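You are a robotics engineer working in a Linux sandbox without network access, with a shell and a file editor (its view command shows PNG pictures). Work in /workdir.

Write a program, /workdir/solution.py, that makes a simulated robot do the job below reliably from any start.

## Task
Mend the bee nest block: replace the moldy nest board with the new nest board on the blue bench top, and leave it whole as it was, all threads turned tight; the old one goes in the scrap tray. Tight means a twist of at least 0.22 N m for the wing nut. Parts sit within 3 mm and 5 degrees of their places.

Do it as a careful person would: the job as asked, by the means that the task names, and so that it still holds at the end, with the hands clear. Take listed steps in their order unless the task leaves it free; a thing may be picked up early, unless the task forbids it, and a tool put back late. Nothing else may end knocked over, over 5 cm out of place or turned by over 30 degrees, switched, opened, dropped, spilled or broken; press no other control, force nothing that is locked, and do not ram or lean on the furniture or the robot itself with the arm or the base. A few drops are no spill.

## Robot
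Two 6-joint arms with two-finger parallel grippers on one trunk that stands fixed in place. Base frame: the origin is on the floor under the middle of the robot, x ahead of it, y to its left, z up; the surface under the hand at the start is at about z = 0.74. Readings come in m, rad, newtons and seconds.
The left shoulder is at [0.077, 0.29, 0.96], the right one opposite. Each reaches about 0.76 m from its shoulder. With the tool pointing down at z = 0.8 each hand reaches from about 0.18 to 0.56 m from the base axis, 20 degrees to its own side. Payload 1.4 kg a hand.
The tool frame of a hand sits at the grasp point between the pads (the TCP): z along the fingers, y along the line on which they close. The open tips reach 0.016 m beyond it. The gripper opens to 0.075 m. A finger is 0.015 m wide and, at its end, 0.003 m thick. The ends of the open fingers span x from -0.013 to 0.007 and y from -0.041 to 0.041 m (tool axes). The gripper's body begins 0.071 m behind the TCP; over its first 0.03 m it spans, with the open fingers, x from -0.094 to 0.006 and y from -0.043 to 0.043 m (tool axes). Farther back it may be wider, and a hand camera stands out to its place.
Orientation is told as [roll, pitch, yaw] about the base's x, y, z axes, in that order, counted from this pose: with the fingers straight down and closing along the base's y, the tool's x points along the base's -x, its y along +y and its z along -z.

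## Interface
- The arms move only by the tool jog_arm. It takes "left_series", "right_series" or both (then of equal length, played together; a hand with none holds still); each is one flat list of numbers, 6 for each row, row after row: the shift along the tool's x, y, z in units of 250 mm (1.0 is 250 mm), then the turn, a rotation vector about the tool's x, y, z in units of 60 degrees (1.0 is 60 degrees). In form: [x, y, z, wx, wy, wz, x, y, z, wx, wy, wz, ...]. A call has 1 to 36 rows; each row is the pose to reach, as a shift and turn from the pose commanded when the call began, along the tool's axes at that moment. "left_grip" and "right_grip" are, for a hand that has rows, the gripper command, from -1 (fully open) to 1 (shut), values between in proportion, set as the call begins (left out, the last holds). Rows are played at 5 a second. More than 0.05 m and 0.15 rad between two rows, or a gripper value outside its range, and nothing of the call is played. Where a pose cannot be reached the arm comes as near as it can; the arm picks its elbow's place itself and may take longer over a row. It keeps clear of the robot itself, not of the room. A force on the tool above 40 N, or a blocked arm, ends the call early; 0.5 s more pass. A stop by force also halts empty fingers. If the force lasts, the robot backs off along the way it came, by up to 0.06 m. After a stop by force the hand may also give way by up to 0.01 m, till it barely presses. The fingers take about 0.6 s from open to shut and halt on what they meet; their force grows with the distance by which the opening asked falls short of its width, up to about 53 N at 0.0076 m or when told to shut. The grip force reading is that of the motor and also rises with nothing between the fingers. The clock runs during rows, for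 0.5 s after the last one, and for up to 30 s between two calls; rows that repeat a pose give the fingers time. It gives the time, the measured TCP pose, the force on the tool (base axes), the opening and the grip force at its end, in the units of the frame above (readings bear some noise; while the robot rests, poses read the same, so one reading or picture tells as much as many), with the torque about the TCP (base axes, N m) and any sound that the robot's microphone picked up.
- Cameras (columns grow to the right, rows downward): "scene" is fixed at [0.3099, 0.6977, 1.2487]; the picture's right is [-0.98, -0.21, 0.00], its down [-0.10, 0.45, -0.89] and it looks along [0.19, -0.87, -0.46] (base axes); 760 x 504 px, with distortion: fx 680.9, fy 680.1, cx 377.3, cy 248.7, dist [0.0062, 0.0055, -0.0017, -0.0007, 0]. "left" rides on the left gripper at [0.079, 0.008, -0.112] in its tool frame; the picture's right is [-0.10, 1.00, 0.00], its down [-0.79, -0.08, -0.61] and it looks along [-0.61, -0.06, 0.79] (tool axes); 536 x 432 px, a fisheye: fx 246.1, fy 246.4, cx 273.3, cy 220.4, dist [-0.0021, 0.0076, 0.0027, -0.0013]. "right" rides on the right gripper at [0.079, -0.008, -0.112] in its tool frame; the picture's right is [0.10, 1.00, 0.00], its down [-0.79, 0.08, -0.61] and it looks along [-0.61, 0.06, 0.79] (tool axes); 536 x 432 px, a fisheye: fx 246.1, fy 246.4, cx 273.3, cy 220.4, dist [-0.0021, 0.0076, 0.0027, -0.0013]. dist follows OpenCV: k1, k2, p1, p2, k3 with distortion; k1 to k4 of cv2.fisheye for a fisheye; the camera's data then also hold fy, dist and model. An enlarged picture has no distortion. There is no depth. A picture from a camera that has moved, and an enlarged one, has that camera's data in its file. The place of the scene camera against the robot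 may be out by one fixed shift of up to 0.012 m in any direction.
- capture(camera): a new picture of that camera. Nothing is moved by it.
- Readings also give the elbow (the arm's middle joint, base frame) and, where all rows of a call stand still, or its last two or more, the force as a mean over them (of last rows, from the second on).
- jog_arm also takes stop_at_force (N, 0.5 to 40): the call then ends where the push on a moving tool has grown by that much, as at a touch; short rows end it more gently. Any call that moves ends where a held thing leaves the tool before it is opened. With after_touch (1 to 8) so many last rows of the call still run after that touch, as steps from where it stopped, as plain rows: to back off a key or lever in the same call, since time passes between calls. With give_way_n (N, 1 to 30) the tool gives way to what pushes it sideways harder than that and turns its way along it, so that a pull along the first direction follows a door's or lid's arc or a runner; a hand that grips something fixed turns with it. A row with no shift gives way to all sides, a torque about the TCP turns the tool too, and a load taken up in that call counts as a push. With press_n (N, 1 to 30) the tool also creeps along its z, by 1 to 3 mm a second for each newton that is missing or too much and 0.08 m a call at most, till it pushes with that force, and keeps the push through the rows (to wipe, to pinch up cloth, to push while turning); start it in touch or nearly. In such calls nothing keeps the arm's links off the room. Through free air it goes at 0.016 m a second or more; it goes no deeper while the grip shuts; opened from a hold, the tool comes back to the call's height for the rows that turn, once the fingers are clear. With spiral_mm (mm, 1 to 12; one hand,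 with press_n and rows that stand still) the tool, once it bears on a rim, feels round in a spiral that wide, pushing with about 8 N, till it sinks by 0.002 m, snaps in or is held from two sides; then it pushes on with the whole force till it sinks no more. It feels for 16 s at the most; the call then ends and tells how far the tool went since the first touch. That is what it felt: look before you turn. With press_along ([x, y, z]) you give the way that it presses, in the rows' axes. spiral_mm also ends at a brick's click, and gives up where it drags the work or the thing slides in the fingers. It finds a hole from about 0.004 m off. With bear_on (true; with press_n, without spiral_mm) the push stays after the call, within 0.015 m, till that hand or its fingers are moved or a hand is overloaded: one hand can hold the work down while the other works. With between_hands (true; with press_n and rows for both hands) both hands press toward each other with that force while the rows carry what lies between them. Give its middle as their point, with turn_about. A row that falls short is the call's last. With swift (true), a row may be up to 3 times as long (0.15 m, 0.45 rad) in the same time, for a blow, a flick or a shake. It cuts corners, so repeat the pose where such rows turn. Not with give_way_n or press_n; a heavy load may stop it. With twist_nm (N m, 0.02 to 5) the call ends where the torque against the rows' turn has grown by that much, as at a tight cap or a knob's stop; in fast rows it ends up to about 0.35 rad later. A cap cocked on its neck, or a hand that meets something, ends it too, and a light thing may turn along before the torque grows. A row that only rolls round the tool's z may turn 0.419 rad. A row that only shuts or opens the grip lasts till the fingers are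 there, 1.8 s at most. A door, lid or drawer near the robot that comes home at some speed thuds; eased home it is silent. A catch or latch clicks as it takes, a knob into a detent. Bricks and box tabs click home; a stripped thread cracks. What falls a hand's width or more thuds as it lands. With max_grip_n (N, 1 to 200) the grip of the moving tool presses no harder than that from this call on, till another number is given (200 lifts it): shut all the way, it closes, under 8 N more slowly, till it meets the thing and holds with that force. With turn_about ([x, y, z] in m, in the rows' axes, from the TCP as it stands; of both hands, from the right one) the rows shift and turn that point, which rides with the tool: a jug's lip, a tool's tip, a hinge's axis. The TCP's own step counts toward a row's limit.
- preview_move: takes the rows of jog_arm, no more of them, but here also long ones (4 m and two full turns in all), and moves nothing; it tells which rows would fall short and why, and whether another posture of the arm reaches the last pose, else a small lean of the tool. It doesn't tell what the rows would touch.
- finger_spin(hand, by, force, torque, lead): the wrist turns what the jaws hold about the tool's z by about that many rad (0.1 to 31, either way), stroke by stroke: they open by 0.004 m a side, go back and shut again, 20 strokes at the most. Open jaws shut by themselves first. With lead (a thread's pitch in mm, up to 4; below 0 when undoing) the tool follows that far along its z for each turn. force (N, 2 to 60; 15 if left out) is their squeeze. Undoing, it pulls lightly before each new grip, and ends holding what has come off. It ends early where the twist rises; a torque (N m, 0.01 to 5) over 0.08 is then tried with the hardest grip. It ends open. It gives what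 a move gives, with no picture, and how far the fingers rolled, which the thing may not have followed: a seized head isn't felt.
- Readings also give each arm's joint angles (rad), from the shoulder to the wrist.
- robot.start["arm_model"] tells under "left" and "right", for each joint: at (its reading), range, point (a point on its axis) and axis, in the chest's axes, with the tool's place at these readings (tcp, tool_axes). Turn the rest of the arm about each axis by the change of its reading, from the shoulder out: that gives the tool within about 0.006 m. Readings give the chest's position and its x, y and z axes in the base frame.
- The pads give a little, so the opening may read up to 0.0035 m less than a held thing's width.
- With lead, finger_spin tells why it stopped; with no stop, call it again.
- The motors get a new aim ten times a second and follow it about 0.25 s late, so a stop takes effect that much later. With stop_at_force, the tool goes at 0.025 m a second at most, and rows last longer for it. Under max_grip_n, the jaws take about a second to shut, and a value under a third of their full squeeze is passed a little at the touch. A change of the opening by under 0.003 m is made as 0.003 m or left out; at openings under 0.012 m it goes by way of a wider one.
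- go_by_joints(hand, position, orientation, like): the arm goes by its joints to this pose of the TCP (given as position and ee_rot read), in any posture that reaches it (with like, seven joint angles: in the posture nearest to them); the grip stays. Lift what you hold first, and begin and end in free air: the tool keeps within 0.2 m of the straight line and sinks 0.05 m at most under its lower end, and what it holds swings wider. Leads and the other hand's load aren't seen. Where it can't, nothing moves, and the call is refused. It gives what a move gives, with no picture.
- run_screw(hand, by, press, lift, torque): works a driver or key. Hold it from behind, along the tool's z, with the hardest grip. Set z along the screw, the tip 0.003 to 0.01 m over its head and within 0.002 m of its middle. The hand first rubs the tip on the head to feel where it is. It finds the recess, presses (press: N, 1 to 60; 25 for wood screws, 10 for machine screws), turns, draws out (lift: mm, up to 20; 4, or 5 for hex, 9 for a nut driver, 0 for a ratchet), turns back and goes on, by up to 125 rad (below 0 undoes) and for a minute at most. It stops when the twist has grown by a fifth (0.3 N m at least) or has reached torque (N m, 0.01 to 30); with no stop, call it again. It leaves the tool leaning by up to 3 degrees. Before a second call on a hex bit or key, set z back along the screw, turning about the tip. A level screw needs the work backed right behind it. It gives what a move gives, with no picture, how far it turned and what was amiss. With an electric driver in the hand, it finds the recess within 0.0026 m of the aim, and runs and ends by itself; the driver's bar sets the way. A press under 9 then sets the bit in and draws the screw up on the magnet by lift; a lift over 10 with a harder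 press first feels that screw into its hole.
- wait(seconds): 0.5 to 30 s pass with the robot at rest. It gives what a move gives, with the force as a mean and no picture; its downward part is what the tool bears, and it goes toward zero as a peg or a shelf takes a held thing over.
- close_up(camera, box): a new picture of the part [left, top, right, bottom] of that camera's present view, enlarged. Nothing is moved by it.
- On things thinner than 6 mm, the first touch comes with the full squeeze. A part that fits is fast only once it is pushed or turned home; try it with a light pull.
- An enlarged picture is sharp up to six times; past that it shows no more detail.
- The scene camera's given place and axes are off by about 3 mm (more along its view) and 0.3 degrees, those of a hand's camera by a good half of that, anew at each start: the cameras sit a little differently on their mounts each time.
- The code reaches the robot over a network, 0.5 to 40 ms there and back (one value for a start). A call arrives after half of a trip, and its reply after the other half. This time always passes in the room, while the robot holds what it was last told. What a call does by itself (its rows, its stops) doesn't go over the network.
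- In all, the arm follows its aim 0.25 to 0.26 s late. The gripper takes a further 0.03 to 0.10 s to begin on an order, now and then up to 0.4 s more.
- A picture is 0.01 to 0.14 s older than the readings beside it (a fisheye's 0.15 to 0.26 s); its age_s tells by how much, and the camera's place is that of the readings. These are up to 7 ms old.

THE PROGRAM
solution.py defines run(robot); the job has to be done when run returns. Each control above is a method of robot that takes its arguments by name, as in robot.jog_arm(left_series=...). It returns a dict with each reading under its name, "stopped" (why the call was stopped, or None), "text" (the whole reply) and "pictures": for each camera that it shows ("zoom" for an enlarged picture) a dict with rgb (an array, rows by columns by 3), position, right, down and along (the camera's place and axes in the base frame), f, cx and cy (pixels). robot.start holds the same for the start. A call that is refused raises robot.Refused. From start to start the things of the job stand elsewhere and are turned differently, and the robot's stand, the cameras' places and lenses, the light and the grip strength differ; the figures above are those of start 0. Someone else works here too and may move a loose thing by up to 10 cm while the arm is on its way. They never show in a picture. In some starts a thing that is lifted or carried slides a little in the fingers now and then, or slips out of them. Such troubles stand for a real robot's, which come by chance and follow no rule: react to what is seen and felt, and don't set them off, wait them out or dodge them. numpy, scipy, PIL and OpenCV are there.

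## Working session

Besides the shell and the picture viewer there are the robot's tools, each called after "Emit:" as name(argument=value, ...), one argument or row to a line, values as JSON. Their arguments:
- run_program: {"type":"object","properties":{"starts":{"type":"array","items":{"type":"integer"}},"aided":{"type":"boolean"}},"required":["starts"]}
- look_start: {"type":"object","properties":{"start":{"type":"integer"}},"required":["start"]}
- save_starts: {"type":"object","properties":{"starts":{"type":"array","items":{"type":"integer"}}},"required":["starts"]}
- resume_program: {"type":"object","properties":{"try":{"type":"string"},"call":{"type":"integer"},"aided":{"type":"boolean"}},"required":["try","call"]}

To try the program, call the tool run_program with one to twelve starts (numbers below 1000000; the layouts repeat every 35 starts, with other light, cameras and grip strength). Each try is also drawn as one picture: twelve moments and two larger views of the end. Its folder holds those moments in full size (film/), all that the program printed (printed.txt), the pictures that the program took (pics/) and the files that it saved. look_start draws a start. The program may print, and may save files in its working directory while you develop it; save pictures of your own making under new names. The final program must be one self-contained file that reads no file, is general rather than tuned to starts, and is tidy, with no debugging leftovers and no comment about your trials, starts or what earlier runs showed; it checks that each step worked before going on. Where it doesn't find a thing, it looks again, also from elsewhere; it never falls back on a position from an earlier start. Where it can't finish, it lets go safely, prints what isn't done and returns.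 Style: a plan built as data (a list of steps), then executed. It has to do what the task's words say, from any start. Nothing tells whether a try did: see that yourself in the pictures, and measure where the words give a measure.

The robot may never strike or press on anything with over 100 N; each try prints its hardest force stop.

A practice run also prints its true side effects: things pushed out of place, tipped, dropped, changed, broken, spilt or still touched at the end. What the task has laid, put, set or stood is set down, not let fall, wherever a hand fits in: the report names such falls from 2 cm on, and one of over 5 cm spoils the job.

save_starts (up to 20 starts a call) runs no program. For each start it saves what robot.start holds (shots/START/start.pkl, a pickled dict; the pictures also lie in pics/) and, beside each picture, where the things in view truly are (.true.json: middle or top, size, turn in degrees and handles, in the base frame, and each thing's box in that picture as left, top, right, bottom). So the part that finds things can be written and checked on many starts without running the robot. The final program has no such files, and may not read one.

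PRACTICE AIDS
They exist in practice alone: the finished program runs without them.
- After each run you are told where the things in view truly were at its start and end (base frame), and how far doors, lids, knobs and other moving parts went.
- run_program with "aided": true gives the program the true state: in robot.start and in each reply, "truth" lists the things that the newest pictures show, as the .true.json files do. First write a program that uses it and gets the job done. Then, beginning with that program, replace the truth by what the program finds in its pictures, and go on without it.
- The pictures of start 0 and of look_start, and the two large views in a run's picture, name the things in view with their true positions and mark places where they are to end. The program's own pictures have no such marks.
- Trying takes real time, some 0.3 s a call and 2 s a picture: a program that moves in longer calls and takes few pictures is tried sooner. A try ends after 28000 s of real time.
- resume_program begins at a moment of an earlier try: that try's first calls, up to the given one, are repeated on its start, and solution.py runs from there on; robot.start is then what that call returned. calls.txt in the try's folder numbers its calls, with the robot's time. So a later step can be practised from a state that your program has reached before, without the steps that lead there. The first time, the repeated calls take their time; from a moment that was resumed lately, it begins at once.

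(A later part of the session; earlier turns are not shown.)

```bash
cd /workdir; cat dev/src/c_chain.py dev/src/d_arm.py
```

```text
# ---------------------------------------------------------------- kinematics

TOOL_DOWN = np.diag([-1.0, 1.0, -1.0])


class Chain:
    """The six joints of an arm. All methods take one posture or pose, or several."""

    def __init__(self, start, side):
        model = start["arm_model"][side]
        moving = [k for k, (low, high) in enumerate(model["range"]) if high > low]
        chest = pose(start["chest position"])
        self.at = np.array(model["at"])[moving]
        self.range = np.array(model["range"])[moving].T
        self.points = carry(chest, np.array(model["point"])[moving])
        self.axes = unit(np.array(model["axis"])[moving])
        self.tool = chest @ pose(model["tcp"], Rotation.from_matrix(np.transpose(model["tool_axes"])).as_matrix())
        self.screws = np.zeros((6, 4, 4))
        self.screws[:, :3, :3] = np.cross(np.eye(3), self.axes[:, None])
        self.screws[:, :3, 3] = np.cross(self.points, self.axes)

    def _walk(self, q):
        T, axes, points = np.broadcast_to(np.eye(4), q.shape[:-1] + (4, 4)), [], []
        for k, screw in enumerate(self.screws):
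            axes.append(T[..., :3, :3] @ self.axes[k])
            points.append(T[..., :3, :3] @ self.points[k] + T[..., :3, 3])
            angle = (q[..., k] - self.at[k])[..., None, None]
            T = T @ (np.eye(4) + np.sin(angle) * screw + (1 - np.cos(angle)) * (screw @ screw))
        T, axes, points = T @ self.tool, np.stack(axes, -2), np.stack(points, -2)
        return T, np.concatenate([np.cross(axes, T[..., None, :3, 3] - points), axes], -1).swapaxes(-1, -2)

    def forward(self, q):
        return self._walk(np.asarray(q))[0]

    def jacobian(self, q):
        return self._walk(np.asarray(q))[1]

    def bearing(self, T):
        """The direction from the shoulder's upright axis to a pose."""
        return np.arctan2(T[..., 1, 3] - self.points[0, 1], T[..., 0, 3] - self.points[0, 0])

    def inverse(self, goal):
        """The elbow-up posture at a pose; NaN where the arm is too short."""
        count, goal = np.shape(goal)[:-2], np.reshape(goal, (-1, 4, 4))
        swing = wrap(self.bearing(goal) - self.bearing(self.tool))
        heading = np.arctan2(-goal[..., 0, 1], goal[..., 1, 1]) - np.arctan2(-self.tool[0, 1], self.tool[1, 1])
        q = np.tile(self.at, (len(goal), 1))
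        q[..., 0] += swing * np.sign(self.axes[0, 2])
        q[..., 5] += (heading - swing) * np.sign(self.axes[5, 2])
        for _ in range(16):
            T, J = self._walk(q)
            miss = twist(T, goal)
            if np.abs(miss).max() < 1e-6:
                break
            Jt = J.swapaxes(-1, -2)
            step = np.linalg.solve(Jt @ J + 1e-5 * np.eye(6), Jt @ miss[..., None])[..., 0]
            q += step / np.maximum(1, np.abs(step).max(-1, keepdims=True) / 0.4)
        q[..., 5] = wrap(q[..., 5])
        q[np.abs(miss).max(-1) > 1e-4] = np.nan
        return q.reshape(count + (6,))

    def approach(self, q, goal, tolerance, freedom, load=np.eye(4)):
        """The posture near q that best trades the distance of the tool's load from a pose against each joint's turn."""
        T, J = self._walk(np.asarray(q))
        J[:3] += np.cross(J[3:].T, (T @ load - T)[:3, 3]).T
        for_goal, miss = J / tolerance[:, None], twist(T @ load, goal) / tolerance
        return q + np.linalg.solve(for_goal.T @ for_goal + np.diag(freedom ** -2.0), for_goal.T @ miss)

    def slack(self, q, offsets):
        """How far, in rad, a posture is from the ends of the joints and from a straight elbow."""
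        ends = np.minimum(q - offsets - self.range[0], self.range[1] - q + offsets).min(-1)
        return np.nan_to_num(np.minimum(ends, 0.5 * (q[..., 2] - 0.3)), nan=-1)


# ---------------------------------------------------------------- what is known, and how well

class Belief:
    """A Kalman filter over the errors of both arms and the places of the things."""

    def __init__(self):
        self.mean = np.zeros(0)
        self.covariance = np.zeros((0, 0))

    def add(self, mean, sigma):
        self.mean = np.append(self.mean, mean)
        self.covariance = linalg.block_diag(self.covariance, np.diag(np.square(sigma)))
        return np.arange(len(self.mean) - len(mean), len(self.mean))

    def copy(self, source, target):
        """Make some entries a copy of others, so that later news about the arms corrects both."""
        order = np.arange(len(self.mean))
        order[target] = source
        self.mean, self.covariance = self.mean[order], self.covariance[np.ix_(order, order)]

    def loosen(self, index, sigma):
        self.covariance[index, index] += np.square(sigma)

    def fade(self, index, keep, sigma):
        """Keep only a share of what is known about these entries."""
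        self.mean[index] *= keep
        self.covariance[index] *= keep[:, None]
        self.covariance[:, index] *= keep
        self.loosen(index, sigma * np.sqrt(1 - keep ** 2))

    def linearise(self, index, function, x):
        """A function of some entries at x: its value, its slope and its covariance."""
        value = function(x)
        slope = np.transpose([function(x + 1e-6 * axis) - value for axis in np.eye(len(x))]) / 1e-6
        return value, slope, slope @ self.covariance[np.ix_(index, index)] @ slope.T

    def update(self, index, residual, noise):
        """Draw residual(entries) toward zero, unless that would be too great a surprise."""
        mean = self.mean
        for _ in range(3):
            miss, slope, spread = self.linearise(index, residual, mean[index])
            news = slope @ (mean - self.mean)[index] - miss
            gain = self.covariance[:, index] @ slope.T @ inv(spread + noise)
            mean = self.mean + gain @ news
        self.surprise = news @ inv(spread + noise) @ news
        if self.surprise > 45:
            return False
        self.mean = mean
        self.covariance = self.covariance - gain @ (spread + noise) @ gain.T
        return True


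# ---------------------------------------------------------------- moving an arm

FRICTION = np.array([5, 13.5, 7.5, 6, 7, 6]) * 1e-3
SAG = np.array([0, 0, -3, 0, 0, 0]) * 1e-3
PLAY = np.array([2.7, 1.5, 1.3, 1.2, 1.7, 1.1]) * 1e-3
BEND, WOBBLE = 2.5e-3, 1.3e-3
STIFFNESS = np.array([80, 80, 80, 10, 10, 10])
FAST, STEADY, SLOW, CREEP = 36 * MM, 22 * MM, 8 * MM, 3 * MM
TOUCH, UP = np.zeros(3), np.array([0, 0, 1.0])


def six(shift, turn):
    return np.repeat([shift, turn], 3)


def eased(rows):
    """Shares of a path, one for each row, that start and end gently."""
    count = int(np.ceil(rows)) + 2
    k = np.arange(1, count + 1)
    pace = np.minimum(np.minimum(k, k[::-1]), 3)
    return np.cumsum(pace) / pace.sum()


def strides(poses):
    """The lengths of the steps between poses; a turn counts as it shows a sixth of a metre away."""
    steps = twist(poses[:-1], poses[1:]).reshape(-1, 2, 3)
    return (np.linalg.norm(steps, axis=2) / [1, 6]).max(1)


class Arm:
    """An arm, moved by true poses: its joints' offsets, play and friction are learnt and allowed for."""

    def __init__(self, robot, side, belief):
        self.robot, self.side, self.belief = robot, side, belief
        self.sign = 1 if side == "left" else -1
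        self.chain = Chain(robot.start, side)
        self.offsets = belief.add(np.zeros(6), np.full(6, 0.03))
        self.bend = belief.add(np.zeros(6), np.full(6, BEND))
        self.wobble = belief.add(np.zeros(6), np.full(6, WOBBLE))
        self.play = belief.add(PLAY, 0.3 * PLAY)
        self.mount = belief.add(np.zeros(6), six(2 * MM, 0.003))
        self.errors = np.concatenate([self.offsets, self.bend, self.wobble, self.play, self.mount])
        self.friction, self.sag, self.lag = FRICTION.copy(), SAG.copy(), np.zeros(6)
        self.motors, self.command, self.fingers_found = self.chain.at, None, False
        self.read(robot.start)
        self.whole_view = Picture(robot.start["pictures"][side])
        self.told_mount = inv(self.chain.forward(self.motors)) @ self.whole_view.told_pose

    def read(self, reply):
        """Take in a reply; the joint angles and the pose each make up for the other's rounding."""
        turn = Rotation.from_euler("xyz", reply[self.side + "_ee_rot"]).as_matrix() @ TOOL_DOWN
        told = pose(reply[self.side + "_position"], turn)
        angles = np.delete(reply[self.side + "_joint angles"], 2)
        self.pass_through(self.chain.approach(angles, told, six(0.18 * MM, 7e-4), np.full(6, 6e-4)))
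        self.opening = reply[self.side + "_width"]
        self.twist = reply[self.side + "_wrist_torque"][2]

    def pass_through(self, motors):
        """Each link trails its motor within the gear's play, and grows less well known as it turns."""
        gone = motors - self.motors
        self.lag = np.clip(self.lag + gone / PLAY, -1, 1)
        self.belief.fade(self.bend, np.exp(-np.abs(gone) / 0.8), BEND)
        self.belief.fade(self.wobble, np.exp(-np.abs(gone) / 0.02), WOBBLE)
        self.motors = motors

    def joints(self, errors=None):
        errors = self.belief.mean[self.errors] if errors is None else errors
        offsets, bend, wobble, play, _ = errors.reshape(5, 6)
        return self.motors + offsets + bend + wobble - play * self.lag

    def pose(self):
        return self.chain.forward(self.joints())

    def camera(self, errors=None):
        errors = self.belief.mean[self.errors] if errors is None else errors
        return self.chain.forward(self.joints(errors)) @ self.told_mount @ nudge(errors[-6:])

    def slack(self, poses):
        return self.chain.slack(self.chain.inverse(poses), self.belief.mean[self.offsets])

    def photo(self, points=None, margin=12):
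        """The camera's whole view, or a close-up of these points."""
        if points is None:
            return Picture(self.robot.capture(camera=self.side)["pictures"][self.side])
        size = np.array(self.whole_view.rgb.shape[1::-1])
        pixels = self.whole_view.project(carry(inv(self.camera()), points)).clip(0, size)
        low, high = pixels.min(0) - margin, pixels.max(0) + margin
        span = np.clip((high - low).max(), 110, 330)
        corner = np.clip((low + high - span) / 2, 0, size - span)
        reply = self.robot.close_up(camera=self.side, box=[int(v) for v in (*corner, *(corner + span))])
        return Picture(reply["pictures"]["zoom"])

    def find_fingers(self):
        """Learn from the open fingers' outline how the camera sits on the hand."""
        picture = self.photo(carry(self.pose(), corners((-0.03, -0.06, -0.04), (0.008, 0.06, 0.016))), 4)
        outline = fingertip_outline(1) + fingertip_outline(-1)
        fit = fit_shape(picture, outline, [inv(self.told_mount)], six(2 * MM, 0.003))
        return fit is not None and fit.quality > 0.5 and self.belief.update(
            self.mount, lambda x: as_six(inv(self.told_mount @ nudge(x) @ fit.pose)),
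            fit.covariance + np.diag(six(0.3 * MM, 0.003) ** 2))

    def anchor(self):
        """Make the pose that is read the commanded one."""
        motors = np.clip(self.motors, *(self.chain.range + [[0.003], [-0.003]]))
        T = self.chain.forward(motors)
        turn = Rotation.from_matrix(T[:3, :3] @ TOOL_DOWN).as_euler("xyz")
        self.read(self.robot.go_by_joints(hand=self.side, position=T[:3, 3].tolist(), orientation=turn.tolist(),
                                          like=np.insert(motors, 2, 0).tolist()))
        self.command = motors

    def send(self, commands, via=(), **options):
        """Play joint commands as rows of jog_arm; False if they ended at the twist that was asked for."""
        for first in range(0, len(commands), 36):
            if self.command is None:
                self.anchor()
            batch = np.clip(commands[first:first + 36], *(self.chain.range + [[0.003], [-0.003]]))
            rows = as_six(inv(self.chain.forward(self.command)) @ self.chain.forward(batch))
            for before, row in zip(rows[:, 3:], rows[1:, 3:]):
                if before @ row < -4:
                    row -= 2 * np.pi * unit(row)
            steps = np.linalg.norm(np.diff(rows, axis=0, prepend=0).reshape(-1, 2, 3), axis=2)
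            swift = {"swift": True} if (steps > [0.049, 0.147]).any() else {}
            series = (rows / six(0.25, 60 * DEG)).ravel().tolist()
            self.reply = self.robot.jog_arm(**{self.side + "_series": series}, **swift, **options)
            self.command = batch[-1]
            if self.reply["stopped"] or "out of reach" in self.reply["text"]:
                self.read(self.reply)
                self.command = None
                if "torque" in (self.reply["stopped"] or "") and "twist_nm" in options:
                    return False
                raise Trouble(f"the {self.side} arm stopped short: {self.reply['stopped'] or 'out of reach'}")
        for motors in via:
            self.pass_through(motors)
        self.read(self.reply)
        return True

    def ways(self, path):
        """The direction in which each joint runs at each posture of a path; 0 for one that stays."""
        ways, farthest, since = np.zeros_like(path), self.joints(), np.zeros(6, int)
        for k, posture in enumerate(path):
            for j, gone in enumerate(posture - farthest):
                onward, clear = gone * ways[k, j] > 0, abs(gone) > 1e-3
                if clear and not onward:
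                    ways[since[j]:, j] = np.sign(gone)
                if clear or onward:
                    farthest[j], since[j] = posture[j], k + 1
        return ways

    def follow(self, path, rest=2, push=None, **options):
        """Run through true postures.

        In contact, `push` is the force (base axes) to press with beyond what the path itself causes.
        """
        if np.isnan(path).any():
            raise Trouble(f"the {self.side} arm cannot reach there")
        path = np.vstack([path] + [path[-1]] * rest)
        ways, before = self.ways(path), self.motors
        motors = before + path - self.joints() + (ways - self.lag) * np.abs(ways) * self.belief.mean[self.play]
        commands = motors + self.sag + ways * self.friction
        if push is not None:
            commands += np.einsum("nij,i->nj", self.chain.jacobian(path)[:, :3], push) / STIFFNESS
        if not self.send(commands, motors[:-2 - rest], **options):
            return False
        if push is None:
            short = np.clip(motors[-1] - self.motors, -0.008, 0.008) * (np.abs(self.motors - before) > 0.003)
            self.sag += 0.2 * short
            self.friction = np.clip(self.friction + 0.1 * short * ways[-1], 0.5 * FRICTION, 1.6 * FRICTION)
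        return True

    def line(self, goal, pace=SLOW, **options):
        """Move the tool straight to a pose."""
        start = self.pose()
        way = as_six(inv(start) @ goal)
        shares = eased(strides(np.array([start, goal]))[0] / pace)
        return self.follow(self.chain.inverse([start @ nudge(way * share) for share in shares]), **options)

    def run_along(self, trail, pace, **options):
        """Move along a close sequence of postures."""
        gone = np.append(0, np.cumsum(strides(self.chain.forward(trail)) + 1e-9))
        marks = eased(gone[-1] / pace) * gone[-1]
        return self.follow(np.transpose([np.interp(marks, gone, angles) for angles in trail.T]), **options)

    def settle(self, goal, tolerance, **options):
        for _ in range(3):
            if distance(self.pose(), goal) < tolerance:
                break
            self.line(goal, **options)

    def relax(self):
        """Stay here, with no push left in the joints."""
        self.send(np.array([self.motors + self.sag] * 2))

    def grip(self, opening):
        self.send(np.array([self.motors + self.sag] * 4), **{self.side + "_grip": 1 - 2 * opening / FULL_OPENING})

    def dipped(self, depth):
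        """The posture with the tool lowered by the shoulder alone, which is the truest way down."""
        q = self.joints()
        q[1] -= depth / self.chain.jacobian(q)[2, 1]
        return q

    def dip(self, depth):
        self.follow(np.linspace(self.joints(), self.dipped(depth), 4)[1:], push=TOUCH)
```

```bash
cd /workdir; cat dev/src/e_bench.py dev/src/f_scene.py
```

```text
# ---------------------------------------------------------------- the bench from above

CELL = 4 * MM
GRID = lattice(np.arange(0.08, 0.84, CELL), np.arange(-0.64, 0.64, CELL), [BENCH_Z])[:, :, 0]
TINTS = {"roof": (1.0, 0.33), "board": (0.22, 0.38), "foot": (0.3, 0.45), "tray": (0.18, 0.8)}


def on_grid(field, points):
    """The values of a map at these points."""
    cells = np.rint((points[..., :2] - GRID[0, 0, :2]) / CELL).astype(int).clip(0, np.array(field.shape) - 1)
    return field[cells[..., 0], cells[..., 1]]


def tones(colours):
    """Redness, yellowness and brightness, as logarithms."""
    r, g, b = np.moveaxis(np.log(colours + 4), -1, 0)
    return np.stack([r - g, g - b, g], -1)


class View:
    """A whole picture of a hand's camera, laid out over the bench."""

    def __init__(self, picture, camera, hand):
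        self.picture, self.camera, self.hand = picture, camera, hand
        self.bench = np.zeros(3)
        middle = np.linalg.norm(GRID[..., :2] - carry(camera, [(0, 0, 0.4)])[0, :2], axis=2) < 0.3
        sample = self.plane(0)[middle]
        sample = sample[np.isfinite(sample[:, 0])]
        self.bench = np.median(sample, 0)
        for reach in (0.2, 0.12, 0.08):
            alike = np.linalg.norm(sample[:, :2] - self.bench[:2], axis=1) < reach
            self.bench = np.median(sample[alike], 0) if alike.any() else self.bench

    def plane(self, height):
        """The tones at this height over each cell, against those of the bench; NaN where unseen."""
        points = GRID + [0, 0, height]
        pixels = self.picture.project(carry(inv(self.camera), points))
        seen = self.picture.covers(pixels)
        seen[seen] = ~self.hand.hides(points[seen], self.camera[:3, 3])
        return np.where(seen[..., None], tones(self.picture.colours(pixels)) - self.bench, np.nan)

    def candidates(self, kind, height, count=3):
        """Where on the bench a rectangle of this kind's size and tint shows best at this height."""
        away = np.linalg.norm(self.plane(height)[..., :2] - TINTS[kind], axis=2) / np.linalg.norm(TINTS[kind])
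        like = np.nan_to_num(np.clip((0.75 - away) / 0.35, 0, 1), nan=0.35)
        span = np.arange(-36, 37) * CELL
        patch = lattice(span, span, [0.0])[:, :, 0]
        yaws, scores = np.arange(0, 180, 5) * DEG, []
        for yaw in yaws:
            gap = gap_to_box(patch, level(0, 0, -0.5, yaw), np.append(SIZES[kind][:2], 1))
            inside, around = gap < 0, (gap > 3 * MM) & (gap < 20 * MM)
            scores.append(cv2.filter2D(like, -1, inside / inside.sum() - 0.8 * around / around.sum()))
        score, yaw = np.max(scores, 0), yaws[np.argmax(scores, 0)]
        peaks = np.argwhere((score == ndimage.maximum_filter(score, 21)) & (score > 0.25))
        peaks = sorted(map(tuple, peaks), key=lambda cell: -score[cell])[:count]
        return [level(*GRID[cell], yaw[cell]) for cell in peaks]

    def bare(self):
        """The cells that show nothing but the bench top."""
        tone = self.plane(0)
        plain = (np.linalg.norm(tone[..., :2], axis=2) < 0.13) & (tone[..., 2] > -0.9) & (tone[..., 2] < 0.35)
        return ndimage.median_filter(plain, 3)


class Map:
    """Where the bench is bare, and how high whatever else stands on it can be."""

    STOREY = 20 * MM

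    def __init__(self, views, things):
        self.bare = np.zeros(GRID.shape[:2], bool)
        filled = np.ones(GRID.shape[:2] + (16,), bool)
        for thing in things:
            self.bare |= gap_to_box(GRID, level(*thing.pose()[:2, 3], 0, yaw_of(thing.pose())),
                                    np.append(thing.size[:2], 1)) < 10 * MM
        known = total(solid(thing.corners()) for thing in things).blank(8 * MM)
        for view in views:
            eye, bare = view.camera[:3, 3], view.bare()
            self.bare |= bare
            explained = bare | known.hides(GRID.reshape(-1, 3), eye).reshape(bare.shape)
            for k in range(12):
                behind = eye + (GRID - eye) / (1 - k * self.STOREY / (eye[2] - BENCH_Z))
                filled[..., k] &= ~on_grid(explained, behind)
        regions, _ = ndimage.label(ndimage.binary_opening(self.bare, iterations=2))
        self.bare = regions == np.bincount(regions.ravel())[1:].argmax() + 1
        filled &= np.cumsum(self.bare, axis=0)[..., None] > 0
        filled = ndimage.binary_opening(np.logical_and.accumulate(filled, axis=2), np.ones((3, 3, 1)))
        self.room = ndimage.distance_transform_edt(self.bare) * CELL
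        spacing = (CELL, CELL, self.STOREY)
        self.gaps = (ndimage.distance_transform_edt(~filled, spacing) - ndimage.distance_transform_edt(filled, spacing))

    def gap(self, points):
        """How far points are from whatever else stands on the bench."""
        storey = (points[..., 2] - BENCH_Z) / self.STOREY - 0.5
        cells = [*np.moveaxis((points[..., :2] - GRID[0, 0, :2]) / CELL, -1, 0), storey]
        return ndimage.map_coordinates(self.gaps, cells, order=1, mode="nearest") + (storey - 15).clip(0) * self.STOREY

# ---------------------------------------------------------------- the things, and looking at them

QUALITY = {"foot": 0.35, "board": 0.42, "roof": 0.4, "tray": 0.4, "nut": 0.35}
WIDE = np.array([10 * MM, 10 * MM, 8 * MM, 0.04, 0.04, 0.08])


class Place:
    """Where on the bench something stands: x, y and yaw, as entries of the belief."""

    def __init__(self, belief, T):
        self.belief = belief
        self.index = belief.add(np.zeros(3), np.zeros(3))
        self.move(T)

    def pose(self, entries=None):
        x, y, yaw = self.belief.mean[self.index] if entries is None else entries
        return level(x, y, BENCH_Z, yaw)

    def move(self, T):
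        self.belief.mean[self.index] = [*T[:2, 3], yaw_of(T)]

    def loosen(self, doubt):
        self.belief.loosen(self.index, [doubt, doubt, 10 * doubt])


class Thing:
    """A thing at an offset from its base, which is a place or the arm that holds it.

    `seat` is its pose in the whole block; `missing` tells that it is not where it was last known to be.
    """

    def __init__(self, name, kind, seat=None):
        self.name, self.kind, self.size, self.seat = name, kind, SIZES[kind], seat
        self.base, self.offset, self.missing = None, np.eye(4), True

    def pose(self):
        return self.base.pose() @ self.offset

    def corners(self):
        return carry(self.pose(), box(self.size))

    def attach(self, base, offset):
        self.base, self.offset, self.missing = base, offset, False


class Scene:
    """The things of the job, and what the hands' cameras tell of them."""

    def __init__(self, robot):
        self.belief = Belief()
        self.arms = [Arm(robot, side, self.belief) for side in ("left", "right")]
        self.block = Place(self.belief, np.eye(4))
        self.foot = Thing("the block", "foot", np.eye(4))
        self.layers = [Thing(f"nest board {k + 1}", "board", level(0, 0, FOOT[2] + k * BOARD[2], 0))
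                       for k in range(BOARD_COUNT)]
        self.layers.append(Thing("the roof", "roof", level(0, 0, SEAT - ROOF[2], 0)))
        self.nuts = [Thing(f"wing nut {k + 1}", "nut", level(x, 0, SEAT, 90 * DEG))
                     for k, x in enumerate((ROD_X, -ROD_X))]
        self.new, self.tray = Thing("the new nest board", "board"), Thing("the scrap tray", "tray")
        self.things = [self.foot, *self.layers, *self.nuts, self.new, self.tray]
        for part in (self.foot, *self.layers, *self.nuts):
            part.attach(self.block, part.seat)
        self.foot.missing, self.map = True, None

    def known(self):
        return [thing for thing in self.things if thing.base is not None]

    def held(self, arm):
        return next((thing for thing in self.things if thing.base is arm), None)

    def stack(self):
        """The layers that are on the rods, from the bottom up."""
        layers = [thing for thing in self.things if thing.base is self.block and thing.kind in ("board", "roof")]
        return sorted(layers, key=lambda layer: layer.offset[2, 3])

    def put(self, thing, T, doubt):
        """Note that a thing stands by itself at about this pose."""
        thing.attach(Place(self.belief, T), level(0, 0, T[2, 3] - BENCH_Z, 0))
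        thing.base.loosen(doubt)

    def shape_of(self, thing):
        """A thing's shape, and the things that this shape stands for."""
        shape, stack = SHAPES[thing.kind], self.stack() if thing is self.foot else []
        if stack:
            shape += SHAPES[stack[-1].kind].at(stack[-1].seat)
        if len(stack) > 1:
            shape += cuboid(BOARD * [1, 1, len(stack) - 1]).at(stack[0].seat)
        return shape, [thing, *stack]

    def fit(self, arm, thing, T, spread, picture=None, turns=(0,)):
        """A thing's pose in the camera's frame, from about T; None if the picture does not show it there."""
        shape, members = self.shape_of(thing)
        others = [BULK[other.kind].at(other.pose()) for other in self.known() if other not in members]
        cover = total(others).blank(0.4 * MM) + hand_shape(arm.opening).at(arm.pose()).blank(0.8 * MM)
        if picture is None:
            points = (shape.at(T) + cover).seen_from(arm.camera()[:3, 3])[:, 0]
            if len(points) < 12:
                return None
            picture = arm.photo(np.vstack([points + 2 * spread[:3] * way for way in (-1, 1)]))
        guesses = [turned(T, turn) for turn in turns]
        fits = [fit_shape(picture, shape + cover.at(inv(G)), [inv(arm.camera()) @ G], spread) for G in guesses]
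        best = max(filter(None, fits), key=lambda fit: fit.quality, default=None)
        return best if best and best.quality > QUALITY[thing.kind] else None

    def learn(self, arm, thing, fit):
        """Correct a standing thing's place, and the arm's errors, by a fit; False if the two disagree."""
        floor = np.array([0.3, 0.3, 5, 100, 100, 30]) * MM if thing.kind == "nut" else six(0.25 * MM, 0.001)
        seen = inv(fit.pose)
        if np.cos(yaw_of(arm.camera() @ fit.pose) - yaw_of(thing.pose())) < 0:
            seen = level(0, 0, 0, np.pi) @ seen
        return self.belief.update(
            np.append(arm.errors, thing.base.index),
            lambda x: as_six(seen @ inv(arm.camera(x[:-3])) @ thing.base.pose(x[-3:]) @ thing.offset),
            2 * fit.covariance + np.diag(floor ** 2))

    def locate(self, arm, thing, doubt, picture=None):
        """Look for a standing thing near its known place, from which it may have moved by `doubt`."""
        thing.base.loosen(doubt)
        index, expected = np.append(arm.errors, thing.base.index), inv(thing.pose()) @ arm.camera()
        _, _, covariance = self.belief.linearise(
            index, lambda x: as_six(expected @ inv(arm.camera(x[:-3])) @ thing.base.pose(x[-3:]) @ thing.offset),
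            self.belief.mean[index])
        spread = np.minimum(np.sqrt(np.diag(covariance)) + six(0.6 * MM, 0.002), WIDE)
        if thing.kind == "nut":
            spread[5] = 0.25
        fit = self.fit(arm, thing, thing.pose(), spread, picture)
        return fit is not None and self.learn(arm, thing, fit)

    def look(self, arm, thing, doubt=1 * MM, picture=None):
        if not (self.locate(arm, thing, doubt, picture) or self.locate(arm, thing, 6 * MM)):
            thing.missing = True
            raise Trouble(f"{thing.name} is not where it was")

    def spot(self, arm, thing, view):
        """Look for a standing thing all over a view."""
        top = [thing, *self.stack()][-1] if thing is self.foot else thing
        height = top.size[2] + (top.seat[2, 3] if thing is self.foot else 0)
        taken = [other for other in self.known() if other.base is not thing.base and not other.missing]
        for T in view.candidates(top.kind, height, 4):
            if any(gap_to_box(T[None, :3, 3], other.pose(), other.size) < 20 * MM for other in taken
                   if "tray" not in (other.kind, thing.kind)):
                continue
            fit = self.fit(arm, thing, T, WIDE)
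            if fit is None:
                continue
            if thing is self.foot and thing.missing:
                turn = wrap(yaw_of(T) - yaw_of(thing.pose()), np.pi)
                self.block.move(level(*T[:3, 3], yaw_of(thing.pose()) + turn))
                self.block.loosen(50 * MM)
            elif thing.missing:
                self.put(thing, T, 50 * MM)
            thing.missing = not self.learn(arm, thing, fit)
            if not thing.missing:
                return True
        return False

    def check_grip(self, part):
        if abs(part.base.opening - part.size[1]) > 5 * MM:
            raise Trouble(f"{part.name} is not in the fingers")

    def gauge_held(self, part, picture=None):
        """Measure how a part sits in the fingers."""
        self.check_grip(part)
        arm = part.base
        close = np.array([2.5 * MM, 0.6 * MM, 2 * MM, 0.012, 0.04, 0.15 if part.kind == "nut" else 0.01])
        fit = (self.fit(arm, part, part.pose(), close, picture)
               or self.fit(arm, part, part.pose(), close * [4, 1, 3, 1, 5, 2]))
        if fit is None:
            raise Trouble(f"cannot make out {part.name} in the fingers")
        part.offset = inv(arm.pose()) @ arm.camera() @ fit.pose

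    def nut_photo(self, arm, nut):
        return arm.photo(carry(nut.pose(), corners((-0.04, -0.04, -0.005), (0.04, 0.04, 0.02))))

    def gauge_nut(self, arm, nut, search=False):
        """Measure the block, and the turn and the height of a nut on its rod."""
        picture = self.nut_photo(arm, nut)
        self.look(arm, self.foot, picture=picture)
        spread = np.array([0.5 * MM, 0.5 * MM, 1.5 * MM, 0.003, 0.003, 0.15])
        fit = None if search else self.fit(arm, nut, nut.pose(), spread, picture)
        if fit is None or fit.quality < 0.5:
            fit = self.fit(arm, nut, nut.pose(), spread, picture, np.arange(0, 180, 20) * DEG)
        if fit is None:
            raise Trouble(f"cannot make out {nut.name} on its rod")
        found = inv(self.block.pose()) @ arm.camera() @ fit.pose
        nut.offset = level(nut.seat[0, 3], 0, found[2, 3], yaw_of(found))

    def shades(self, arm):
        """How bright the side of each nest board in the block is."""
        picture = arm.photo(carry(self.block.pose(), box(np.append(ROOF[:2], SEAT))))
        side = np.sign((inv(self.block.pose()) @ arm.camera())[1, 3])
        face = lattice(np.linspace(-0.06, 0.06, 30), [side * BOARD[1] / 2], np.linspace(4, 11, 4) * MM).reshape(-1, 3)
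        pixels = [picture.project(carry(inv(arm.camera()) @ board.pose(), face)) for board in self.layers[:-1]]
        return np.median(tones(picture.colours(np.array(pixels))).sum(2), axis=1)

    def clearance(self, points, ignore=None):
        """How far points are from all that stands on the bench, but for what stands at one place."""
        gaps = [np.full(points.shape[:-1], 1.0) if self.map is None else self.map.gap(points)]
        gaps += [np.linalg.norm(points[..., :2] - arm.chain.points[0, :2], axis=-1) - 0.07 for arm in self.arms]
        for thing in self.known():
            if isinstance(thing.base, Place) and not (ignore and distance(thing.base.pose(), ignore.pose()) < 25 * MM):
                gaps.append(gap_to_box(points, thing.pose(), thing.size))
                if thing is self.foot:
                    gaps.append(gap_to_box(points, thing.pose(), np.array([2 * ROD_X + 8 * MM, 20 * MM, ROD_TOP])))
        return np.min(gaps, 0)
```

```bash
cd /workdir; cat dev/src/g_plan.py dev/src/h_hands.py
```

```text
# ---------------------------------------------------------------- choosing grasps, places and paths

PINCH = 12 * MM
PINCH_HEIGHT = 8 * MM
SWEEP = 98 * DEG


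def hand_over(T, lean=0.0, back=0.0):
    """The tool's pose with the fingers pinching at T, `back` of it toward the camera, and leaning that way."""
    return T @ pose((-back, 0, 0), (0, -lean, 0)) @ pose(turn=TOOL_DOWN) @ pose((0, 0, -PINCH))


def grasps_of(kind):
    """Poses of the tool in a part's frame, what each costs, and which let the camera see the rods' foot."""
    if kind == "nut":
        ways = lattice([0, np.pi], np.array([6, 10, 14, 20]) * DEG, [0]).reshape(-1, 3)
    else:
        ways = lattice([0, np.pi], np.array([0, 8, 16, 24]) * DEG, np.array([0, 15, 30, 42]) * MM).reshape(-1, 3)
    _, lean, back = ways.T
    tools = np.array([hand_over(level(0, 0, PINCH_HEIGHT, flip), *way) for flip, *way in ways])
    costs = 0.6 * np.abs(lean - 9 * DEG) + (kind != "nut") * 5 * np.abs(back - 18 * MM)
    return tools, costs, (kind == "nut") | (back >= 0.1 * lean - 14 * MM) & (back >= 0.17 * (lean - 8 * DEG))


def footprint(size):
    return lattice(np.linspace(-0.5, 0.5, 7), np.linspace(-0.5, 0.5, 4), [0]).reshape(-1, 3) * size


class Planner(Scene):
    """A merit of 1 means ample reach and room, one of 0 that there is none left."""

    def headroom(self, T, place):
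        """How far a part or the fingertips rise from a pose to be clear of the place where it is."""
        return np.maximum(BENCH_Z + ROD_TOP + 16 * MM - T[..., 2, 3], 45 * MM) if place is self.block else 40 * MM

    def merit(self, poses, grasps, place=None):
        """The merit of holding a part, for each arm, grasp and pose; `place` is what it rests on."""
        above = poses.copy()
        above[:, 2, 3] += self.headroom(poses, place)
        tools = np.array([poses, above])[:, None] @ grasps[:, None]
        reach = np.array([arm.slack(tools).min(0) for arm in self.arms]) / 0.15
        hand = hand_points(FULL_OPENING)
        gap, worth = np.full(reach.shape[1:], -1.0), (reach > 0).any(0)
        points = carry(tools[0][worth], hand)
        over_bench = points[..., 2] - BENCH_Z + np.where(hand[:, 2] > -20 * MM, 15 * MM, -5 * MM)
        gap[worth] = np.minimum(self.clearance(points, place), over_bench).min(-1)
        return np.minimum(reach, gap / (15 * MM)).clip(-1, 1)

    def ways_to_hold(self, part, threading=False):
        """The grasps of a part where it is now, with the merit and the cost of each for each arm."""
        if part.base in self.arms:
            return inv(part.offset)[None], np.where([[arm is part.base] for arm in self.arms], 1.0, -9.0), np.zeros(1)
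        grasps, costs, sighted = grasps_of(part.kind)
        merit = self.merit(part.pose()[None], grasps, part.base)[..., 0]
        keep = (merit > 0).any(0) & (sighted | (not threading))
        return grasps[keep], merit[:, keep], costs[keep]

    def best_transfer(self, part, targets, place, arms=None):
        """The merit, arm, grasp and target of the best way to take a part to one of the targets."""
        grasps, at_source, costs = self.ways_to_hold(part, place is self.block)
        if not len(grasps):
            return -1, None, None, None
        merit = np.minimum(at_source[..., None], self.merit(targets, grasps, place))
        merit[[arm not in (arms or self.arms) for arm in self.arms]] = -9
        a, g, t = np.unravel_index((merit - costs[:, None] - 0.002 * np.arange(len(targets))).argmax(), merit.shape)
        return merit[a, g, t], self.arms[a], grasps[g], targets[t]

    def free_spots(self, part, near, margin):
        """Poses on the bare bench with a margin round the part, the nearest ones first."""
        cells = GRID[::5, ::5][self.map.room[::5, ::5] > part.size[1] / 2 + margin / 2]
        spots = np.array([level(*cell, yaw) for cell in cells for yaw in np.arange(0, 180, 20) * DEG])
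        spots = spots[on_grid(self.map.room, carry(spots, footprint(part.size))).min(1) > margin / 2]
        place = part.base if isinstance(part.base, Place) and part.base is not self.block else None
        spots = spots[self.clearance(carry(spots, footprint(part.size) + [0, 0, 8 * MM]), place).min(1) > margin]
        return spots[np.argsort(np.linalg.norm(spots[:, :2, 3] - near[:2, 3], axis=1), kind="stable")]

    def best_spot(self, part, onward=None, place=None, arms=None):
        """Like best_transfer, to a free spot from which the part can go on to one of the `onward` poses."""
        grasps, at_source, costs = self.ways_to_hold(part)
        best = (-1, None, None, None)
        if onward is not None:
            later, later_costs, sighted = grasps_of(part.kind)
            at_end = self.merit(onward, later, place).max(2) - 9 * (~sighted & (place is self.block))
            at_end[[arm not in (arms or self.arms) for arm in self.arms]] = -9
        for margin, worth in ((32 * MM, 1.0), (20 * MM, 0.6)) if len(grasps) else ():
            spots = self.free_spots(part, part.pose(), margin)
            for first in range(0, len(spots), 60):
                some = spots[first:first + 60]
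                score = np.minimum(at_source[..., None], self.merit(some, grasps)) - costs[:, None]
                if onward is not None and score.max() > best[0]:
                    back = np.minimum(at_end[..., None], self.merit(some, later)) - later_costs[:, None]
                    score = np.minimum(score, back.max((0, 1))) + 0.05 * score
                a, g, t = np.unravel_index(score.argmax(), score.shape)
                value = min(score[a, g, t], worth) - 0.5 * np.linalg.norm(some[t, :2, 3] - part.pose()[:2, 3])
                if value > best[0] and score[a, g, t] > -0.1:
                    best = (value, self.arms[a], grasps[g], some[t])
                if best[0] > min(worth, at_source.max()) - 0.5 * np.linalg.norm(some[-1, :2, 3] - part.pose()[:2, 3]) - 0.1:
                    break
        if best[1] is None:
            raise Trouble(f"there is no free spot within reach for {part.name}")
        return best

    def best_wrench(self, rod):
        """The merit, arm, grasp and middle heading for turning a nut that sits at this pose."""
        grasps, costs, _ = (ways[:4] for ways in grasps_of("nut"))
        choices = []
        for arm in self.arms:
            middle = arm.chain.bearing(rod)
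            poses = np.array([level(*rod[:3, 3] + [0, 0, rise], middle + turn)
                              for turn in np.linspace(-SWEEP, SWEEP, 7) for rise in (0, 30 * MM)])
            merits = (arm.slack(poses @ grasps[:, None]).min(1) / 0.15).clip(-1, 1.5)
            choices += [(merit - cost, arm, grasp, middle) for merit, cost, grasp in zip(merits, costs, grasps)]
        return max(choices, key=lambda choice: choice[0])

    def work_merit(self, T):
        """How well the arms could work on the block if it stood at a pose."""
        nuts = min(self.best_wrench(T @ nut.seat)[0] for nut in self.nuts)
        if nuts < 0:
            return nuts
        grasps, costs, sighted = grasps_of("board")
        seats = np.array([T @ self.new.seat, turned(T @ self.new.seat, np.pi)])[:1]
        boards = self.merit(seats, grasps, self.block)[..., 0] - costs
        return min(nuts, boards[:, sighted].max() + 0.1, boards.max(1).min() + 0.5)

    def best_work_pose(self):
        """The pose nearest to the block's own, with a free way to it, at which it is well within reach."""
        here = self.block.pose()
        shifts = lattice(np.arange(-14, 5), np.arange(-10, 11), [0]).reshape(-1, 3) * 10 * MM
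        best = (self.work_merit(here) + 0.3, here)
        for shift in shifts[np.argsort(np.linalg.norm(shifts, axis=1), kind="stable")][1:]:
            if best[0] > 0.8:
                break
            way = np.array([pose(shift * share) @ here for share in (0.5, 1)])
            points = carry(way, footprint(FOOT) + [0, 0, 8 * MM])
            if on_grid(self.map.room, points).min() > 8 * MM and self.clearance(points, self.block).min() > 22 * MM:
                best = max(best, (self.work_merit(way[1]) - 0.001, way[1]), key=lambda choice: choice[0])
        return best[1]

    def aloft(self, arm, T, height):
        """The posture at or above a height over a pose, drawn in toward the shoulder as far as need be."""
        T = raised(T, max(height - T[2, 3], 0))
        inward = unit((arm.chain.points[0] - T[:3, 3]) * [1, 1, 0])
        poses = np.array([pose(inward * step) @ T for step in np.arange(20) * 10 * MM])
        return arm.chain.inverse(poses[(arm.slack(poses) > 0.03).argmax()])

    def best_trail(self, arm, goal):
        """Postures that lead to a pose, as low as is clear of everything."""
        start, end = arm.joints(), arm.chain.inverse(goal)
        if arm.slack(goal) < -0.08:
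            raise Trouble(f"the {arm.side} arm cannot reach there")
        points = hand_points(arm.opening)
        for thing in self.known():
            if thing.base is arm:
                points = np.vstack([points, carry(thing.offset, footprint(thing.size))])
        best = (-np.inf, None)
        for height in (None, 0.81, 0.85, 0.89, 0.92, 0.95, 0.98):
            stops = [start, *(self.aloft(arm, T, height) for T in (arm.pose(), goal) if height), end]
            if np.isnan(stops).any():
                continue
            trail = np.vstack([np.linspace(a, b, 25) for a, b in zip(stops, stops[1:])])
            tools = arm.chain.forward(trail)
            swept = carry(tools, points)
            gap = np.minimum(self.clearance(swept), swept[..., 2] - BENCH_Z).min(1)
            gone = np.append(0, np.cumsum(strides(tools)))
            wanted = np.minimum(gap[0] + 0.15 * gone, gap[-1] + 0.15 * (gone[-1] - gone)).clip(None, 25 * MM)
            best = max(best, ((gap - wanted).min(), trail), key=lambda choice: choice[0])
            if best[0] > -3 * MM:
                break
        return best[1]


# ---------------------------------------------------------------- handling

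HOVER = 4.5 * MM
AIMS = np.array([(0, 0, 0), (0, 0, 0), (0, 0, 0), (1, 0, 0), (-1, 0, 0), (0, 1, 0), (0, -1, 0),
                 (0, 0, 14), (0, 0, -14), (2, 0, 0), (-2, 0, 0)]) * MM


class Hands(Planner):
    """Taking, carrying and putting down. Each method checks its work and raises Trouble if it failed."""

    def park(self, arm):
        goal = hand_over(level(0.2, 0.42 * arm.sign, 0.99, 30 * DEG * arm.sign))
        if distance(arm.pose(), goal) > 50 * MM:
            arm.run_along(self.best_trail(arm, goal), FAST)

    def travel(self, arm, goal):
        self.park(next(other for other in self.arms if other is not arm))
        arm.run_along(self.best_trail(arm, goal), STEADY if self.held(arm) else FAST)

    def open_hand(self, arm):
        if arm.opening < FULL_OPENING - 2 * MM:
            arm.grip(FULL_OPENING)

    def withdraw(self, arm, height):
        """Go straight up, by this much or as far as the arm reaches."""
        poses = np.array([raised(arm.pose(), share * height) for share in np.linspace(1, 0, 11)])
        arm.line(poses[(arm.slack(poses) > min(0, arm.slack(poses[-1]) - 0.01)).argmax()], STEADY / 2)

    def height_of(self, part):
        return part.pose()[2, 3] - BENCH_Z

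    def grasp(self, arm, part, grasp):
        """Close the fingers on a standing part."""
        witness, planned = self.foot if part.base is self.block else part, part.pose()
        self.open_hand(arm)
        self.travel(arm, raised(planned @ grasp, self.headroom(planned, part.base)))
        self.look(arm, witness, 2 * MM)
        if distance(planned, part.pose()) > 25 * MM:
            raise Trouble(f"{part.name} has moved")
        arm.line(raised(part.pose() @ grasp, 22 * MM), STEADY / 2)
        self.look(arm, witness)
        arm.line(part.pose() @ grasp)
        self.look(arm, witness, 0.5 * MM)
        arm.settle(part.pose() @ grasp, 1.3 * MM)
        if distance(arm.pose(), part.pose() @ grasp) > 3.5 * MM:
            raise Trouble(f"the fingers did not get round {part.name}")
        arm.grip(0)
        if abs(arm.opening - part.size[1]) > 5 * MM:
            raise Trouble(f"the fingers missed {part.name}")

    def take(self, arm, part, grasp):
        """Lift a part clear of where it is, unless it is in the hand already."""
        if part.base is arm:
            return
        place = part.base
        self.grasp(arm, part, grasp)
        offset = inv(arm.pose()) @ part.pose()
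        offset[1, 3] = 0
        part.attach(arm, offset)
        if place is self.block:
            self.glide(part, ROD_TOP + 3 * MM)
        self.withdraw(arm, 14 * MM if place is self.block else 35 * MM)
        self.gauge_held(part)

    def lower(self, part, target):
        """Lower a held part until it rests at about this pose."""
        arm = part.base
        arm.line(raised(target, 6 * MM) @ inv(part.offset))
        arm.settle(raised(target, 6 * MM) @ inv(part.offset), 3 * MM)
        if self.height_of(part) > target[2, 3] - BENCH_Z + 11 * MM:
            raise Trouble(f"something is in the way of {part.name}")
        for depth in np.array([4, 8, 12]) * MM:
            arm.line(raised(target, -depth) @ inv(part.offset), CREEP, push=TOUCH)
            if part.pose()[2, 3] - target[2, 3] + depth > 2.5 * MM:
                return
        raise Trouble(f"nothing bears {part.name}")

    def set_down(self, part, target, support=None):
        """Stand a held part at a pose on the bench, or on a support and in keeping with where that is."""
        arm = part.base
        self.travel(arm, raised(target, 40 * MM) @ inv(part.offset))
        self.gauge_held(part)
        self.lower(part, target)
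        self.check_grip(part)
        resting = level(*part.pose()[:2, 3], target[2, 3], yaw_of(part.pose()))
        arm.relax()
        arm.grip(FULL_OPENING)
        self.put(part, resting, 2 * MM)
        self.withdraw(arm, 40 * MM)
        self.look(arm, part, 2 * MM)

    def on_rods(self, part, height):
        """The tool's pose with a held part in line with the rods, the way round that it is now."""
        turn = yaw_of(part.pose()) - yaw_of(self.block.pose())
        turn -= 0 if part.kind == "nut" else wrap(turn, np.pi)
        return self.block.pose() @ level(part.seat[0, 3], 0, height, turn) @ inv(part.offset)

    def glide(self, part, height):
        """Slide a held part up or down the rods, in short steps, never forcing it."""
        arm, sticking = part.base, 0
        while abs(height - self.height_of(part)) > 2.5 * MM:
            step = np.clip(height - self.height_of(part), -13 * MM, 13 * MM)
            before = self.height_of(part)
            arm.line(self.on_rods(part, before + step), SLOW, push=TOUCH, rest=1)
            if (self.height_of(part) - before) / step < 0.5:
                arm.relax()
                sticking += 1
                if sticking > 4:
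                    raise Trouble(f"{part.name} sticks on the rods")
                self.sight(part)

    def sight(self, part):
        """Measure how a held part sits in the fingers and where the block is."""
        arm = part.base
        self.gauge_held(part)
        self.look(arm, self.foot)

    def line_up(self, part, aim):
        """Bring a held part to where a dip lands its holes on the tips of the rods."""
        arm = part.base
        goal = self.on_rods(part, ROD_TOP - 0.5 * MM) @ part.offset @ level(aim[0], aim[1], 0, aim[2])
        holes = [(0, 0, 0)] if part.kind == "nut" else [(-ROD_X, 0, 0), (ROD_X, 0, 0)]
        tolerance = np.array([0.1, 0.1, 0.1, 15, 15, 50 if part.kind == "nut" else 2]) * MM
        for _ in range(8):
            drop = part.pose()[2, 3] - goal[2, 3]
            landing = arm.chain.forward(arm.dipped(drop)) @ part.offset
            miss = np.linalg.norm((carry(landing, holes) - carry(goal, holes))[:, :2], axis=1).max()
            if miss < 0.45 * MM and 1.5 * MM < drop < 9 * MM and tilt_of(landing) < 1.5 * DEG:
                break
            by_wrist = arm.chain.approach(arm.dipped(drop), goal, tolerance, np.array([1e-5, 1, 1e-5, 1, 1, 1]),
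                                          part.offset)
            if tilt_of(arm.chain.forward(by_wrist) @ part.offset) > 1.2 * DEG or not 2.5 * MM < drop < 9 * MM:
                posture = arm.chain.inverse(goal @ inv(part.offset))
                posture[1] += HOVER / arm.chain.jacobian(posture)[2, 1]
                arm.line(arm.chain.forward(posture), rest=1)
            else:
                by_wrist[:3] = arm.joints()[:3]
                arm.follow(by_wrist[None], push=TOUCH)
        return part.pose()[2, 3] - goal[2, 3]

    def thread(self, part, target, height):
        """Take a held part over the rods, turned like the target, and down them to a height."""
        arm = part.base
        self.travel(arm, raised(target, BENCH_Z + ROD_TOP + 18 * MM - target[2, 3]) @ inv(part.offset))
        self.sight(part)
        arm.line(self.on_rods(part, ROD_TOP + HOVER + 1.5 * MM))
        for aim in AIMS:
            self.line_up(part, aim)
            self.sight(part)
            arm.dip(self.line_up(part, aim) + 3 * MM)
            arm.dip(3.5 * MM)
            if self.height_of(part) > ROD_TOP - 4.5 * MM:
                arm.dip(3.5 * MM)
            if self.height_of(part) < ROD_TOP - 4.5 * MM:
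                break
            arm.dip(self.height_of(part) - ROD_TOP - HOVER)
        else:
            raise Trouble(f"{part.name} does not go onto the rods")
        self.glide(part, height + 2 * MM)
        arm.line(self.on_rods(part, height - 3 * MM), CREEP, push=TOUCH)
        self.check_grip(part)

    def bring(self, part, targets, place):
        """Get a part into a hand that can take it to one of the targets, and give that target."""
        merit, arm, grasp, target = self.best_transfer(part, targets, place)
        if merit < 0.25:
            detour, other, first_grasp, spot = self.best_spot(part, targets, place)
            if detour > merit + 0.1:
                self.take(other, part, first_grasp)
                self.set_down(part, spot)
                merit, arm, grasp, target = self.best_transfer(part, targets, place)
        if merit < -0.25:
            raise Trouble(f"no hand can take {part.name} to its place")
        self.take(arm, part, grasp)
        return target

    def shift_block(self, place):
        """Carry the bolted block, just off the bench, to a place."""
        roof = self.layers[-1]
        grasps, costs, _ = grasps_of("roof")
        ends = np.array([roof.pose(), place.pose() @ roof.offset])
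        merit = self.merit(ends, grasps, self.block).min(2) - costs - 8 * np.abs(grasps[:, 0, 3])
        a, g = np.unravel_index(merit.argmax(), merit.shape)
        arm = self.arms[a]
        self.grasp(arm, roof, grasps[g])
        offset = inv(arm.pose()) @ self.block.pose()
        try:
            arm.line(raised(arm.pose(), 5 * MM), CREEP, push=BLOCK_WEIGHT * UP)
            arm.line(raised(place.pose(), 5 * MM) @ inv(offset), SLOW, push=BLOCK_WEIGHT * UP)
            arm.settle(raised(place.pose(), 3 * MM) @ inv(offset), 1.5 * MM, push=BLOCK_WEIGHT * UP)
            arm.line(raised(place.pose(), -2 * MM) @ inv(offset), CREEP, push=TOUCH)
        finally:
            self.block.move(arm.pose() @ offset)
            self.block.loosen(2 * MM)
        self.open_hand(arm)
        self.withdraw(arm, 45 * MM)
        self.look(arm, self.foot, 2 * MM)


# ---------------------------------------------------------------- turning a wing nut

QUARTER = 90 * DEG
LOOSEN, TIGHTEN = 1, -1
BLOCK_WEIGHT = 5.0
LIGHT_GRIP = NUT[1] - 4 * MM
TIGHT_READING = 0.4


class Wrench:
    """A hand that turns a nut in half turns. Headings are counted from the middle of its stroke."""

    def __init__(self, hands, nut):
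        self.hands, self.nut = hands, nut
        _, self.arm, self.grasp, self.middle = hands.best_wrench(hands.block.pose() @ nut.seat)

    def rise(self):
        return self.hands.height_of(self.nut) - SEAT

    def heading(self):
        return wrap(yaw_of(self.arm.pose() @ inv(self.grasp)) - self.middle)

    def nut_at(self, heading, rise):
        return level(*(self.hands.block.pose() @ self.nut.seat)[:3, 3] + rise * UP, self.middle + heading)

    def tool(self, heading, rise):
        return self.nut_at(heading, rise) @ self.grasp

    def start(self, way):
        """The heading, as far back as can be, at which the fingers fit beside the wings."""
        wings = way * (yaw_of(self.nut.pose()) - self.middle)
        return way * max(wrap(wings + 30 * DEG, np.pi) - 30 * DEG, -QUARTER)

    def sweep(self, heading, pace, lead=0.0, **options):
        first, rise = self.heading(), self.rise()
        turns = eased(abs(heading - first) / pace) * (heading - first)
        poses = [self.tool(first + turn, rise + lead * turn / (2 * np.pi)) for turn in turns]
        return self.arm.follow(self.arm.chain.inverse(poses), **options)

    def come(self, way):
        """Bring the open fingers round the nut."""
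        self.hands.open_hand(self.arm)
        self.hands.travel(self.arm, self.tool(self.start(way), self.rise() + 35 * MM))
        self.hands.look(self.arm, self.hands.foot, 2 * MM)
        self.hands.gauge_nut(self.arm, self.nut, search=True)
        self.arm.line(self.tool(self.heading(), self.rise()))

    def engage(self, way, opening):
        """Swing the open fingers back and close them on the nut."""
        self.hands.open_hand(self.arm)
        for _ in range(3):
            if abs(self.start(way) - self.heading()) > 12 * DEG:
                self.sweep(self.start(way), 0.3)
            self.hands.gauge_nut(self.arm, self.nut)
            if abs(self.start(way) - self.heading()) <= 12 * DEG:
                break
        self.arm.settle(self.tool(self.heading(), self.rise()), 1.3 * MM, rest=1)
        self.arm.grip(opening)
        if abs(self.arm.opening - NUT[1]) > 5 * MM:
            raise Trouble(f"the fingers missed {self.nut.name}")

    def turn(self, heading, pace, push, **options):
        """Turn the gripped nut, pushing it up or down the while; False if the twist stopped it."""
        first = self.heading()
        done = self.sweep(heading, pace, PITCH, rest=1, push=push * UP, **options)
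        turn = self.heading() - first
        self.nut.offset = turned(raised(self.nut.offset, PITCH * turn / (2 * np.pi)), turn)
        return done

    def is_free(self, held):
        """Whether the nut, at this offset from the tool, has left its thread."""
        hands, arm = self.hands, self.arm
        if (arm.pose() @ held)[2, 3] - BENCH_Z - SEAT < THREAD_LENGTH + 1.5 * MM:
            return False
        fit = hands.fit(arm, hands.foot, hands.block.pose(), six(2 * MM, 0.015))
        return bool(fit) and (inv(arm.camera() @ fit.pose) @ arm.pose() @ held)[2, 3] - SEAT > THREAD_LENGTH + 2 * MM

    def unscrew(self):
        """Turn the nut off its thread and lift it from the rod."""
        self.come(LOOSEN)
        for _ in range(24):
            seated = self.rise() < 0.7 * MM
            self.engage(LOOSEN, 0 if seated else LIGHT_GRIP)
            held, last = inv(self.arm.pose()) @ self.nut.pose(), self.rise() > THREAD_LENGTH - 1.1 * MM
            self.turn(QUARTER, 0.12 if seated else 0.2, -8 if seated else 2.5 * last, twist_nm=0.8)
            if last and self.is_free(held):
                self.nut.attach(self.arm, held)
                self.arm.grip(0)
                self.hands.glide(self.nut, ROD_TOP + 3 * MM)
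                self.hands.withdraw(self.arm, 14 * MM)
                return self.hands.gauge_held(self.nut)
        raise Trouble(f"{self.nut.name} does not come off")

    def start_thread(self):
        """Set the held nut on its rod and give it a first half turn."""
        self.hands.thread(self.nut, self.nut_at(QUARTER, 0), SEAT + THREAD_LENGTH)
        turn = yaw_of(self.nut.pose()) - yaw_of(self.hands.block.pose())
        self.nut.attach(self.hands.block, level(self.nut.seat[0, 3], 0, SEAT + THREAD_LENGTH, turn))
        self.arm.grip(LIGHT_GRIP)
        self.turn(-QUARTER, 0.2, -2.5, twist_nm=0.2)

    def run_down(self):
        """Turn the nut down until it touches the roof."""
        for _ in range(24):
            self.engage(TIGHTEN, LIGHT_GRIP)
            if self.rise() > 1.1 * MM:
                self.turn(-QUARTER, 0.2, -2.5 * (self.rise() > THREAD_LENGTH - 1.2 * MM), twist_nm=0.2)
            elif not self.turn(-QUARTER, 0.08, -6, twist_nm=0.1):
                return
        raise Trouble(f"{self.nut.name} does not run down")

    def tighten(self):
        """Turn the seated nut on in small steps, pressing so that the block holds still, until it is tight."""
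        for _ in range(3):
            self.engage(TIGHTEN, 0)
            firm = 0
            for heading in np.arange(self.heading() - 5 * DEG, -SWEEP, -5 * DEG):
                self.turn(heading, 0.1, -12)
                firm = firm + 1 if abs(self.arm.twist) > TIGHT_READING else 0
                if firm == 2 or abs(self.arm.twist) > 1.3 * TIGHT_READING:
                    return
        raise Trouble(f"{self.nut.name} does not get tight")

    def leave(self):
        self.arm.relax()
        self.hands.open_hand(self.arm)
        self.hands.gauge_nut(self.arm, self.nut)
        self.hands.withdraw(self.arm, 35 * MM)
        if self.rise() > 1.5 * MM:
            raise Trouble(f"{self.nut.name} is not down on the roof")
```

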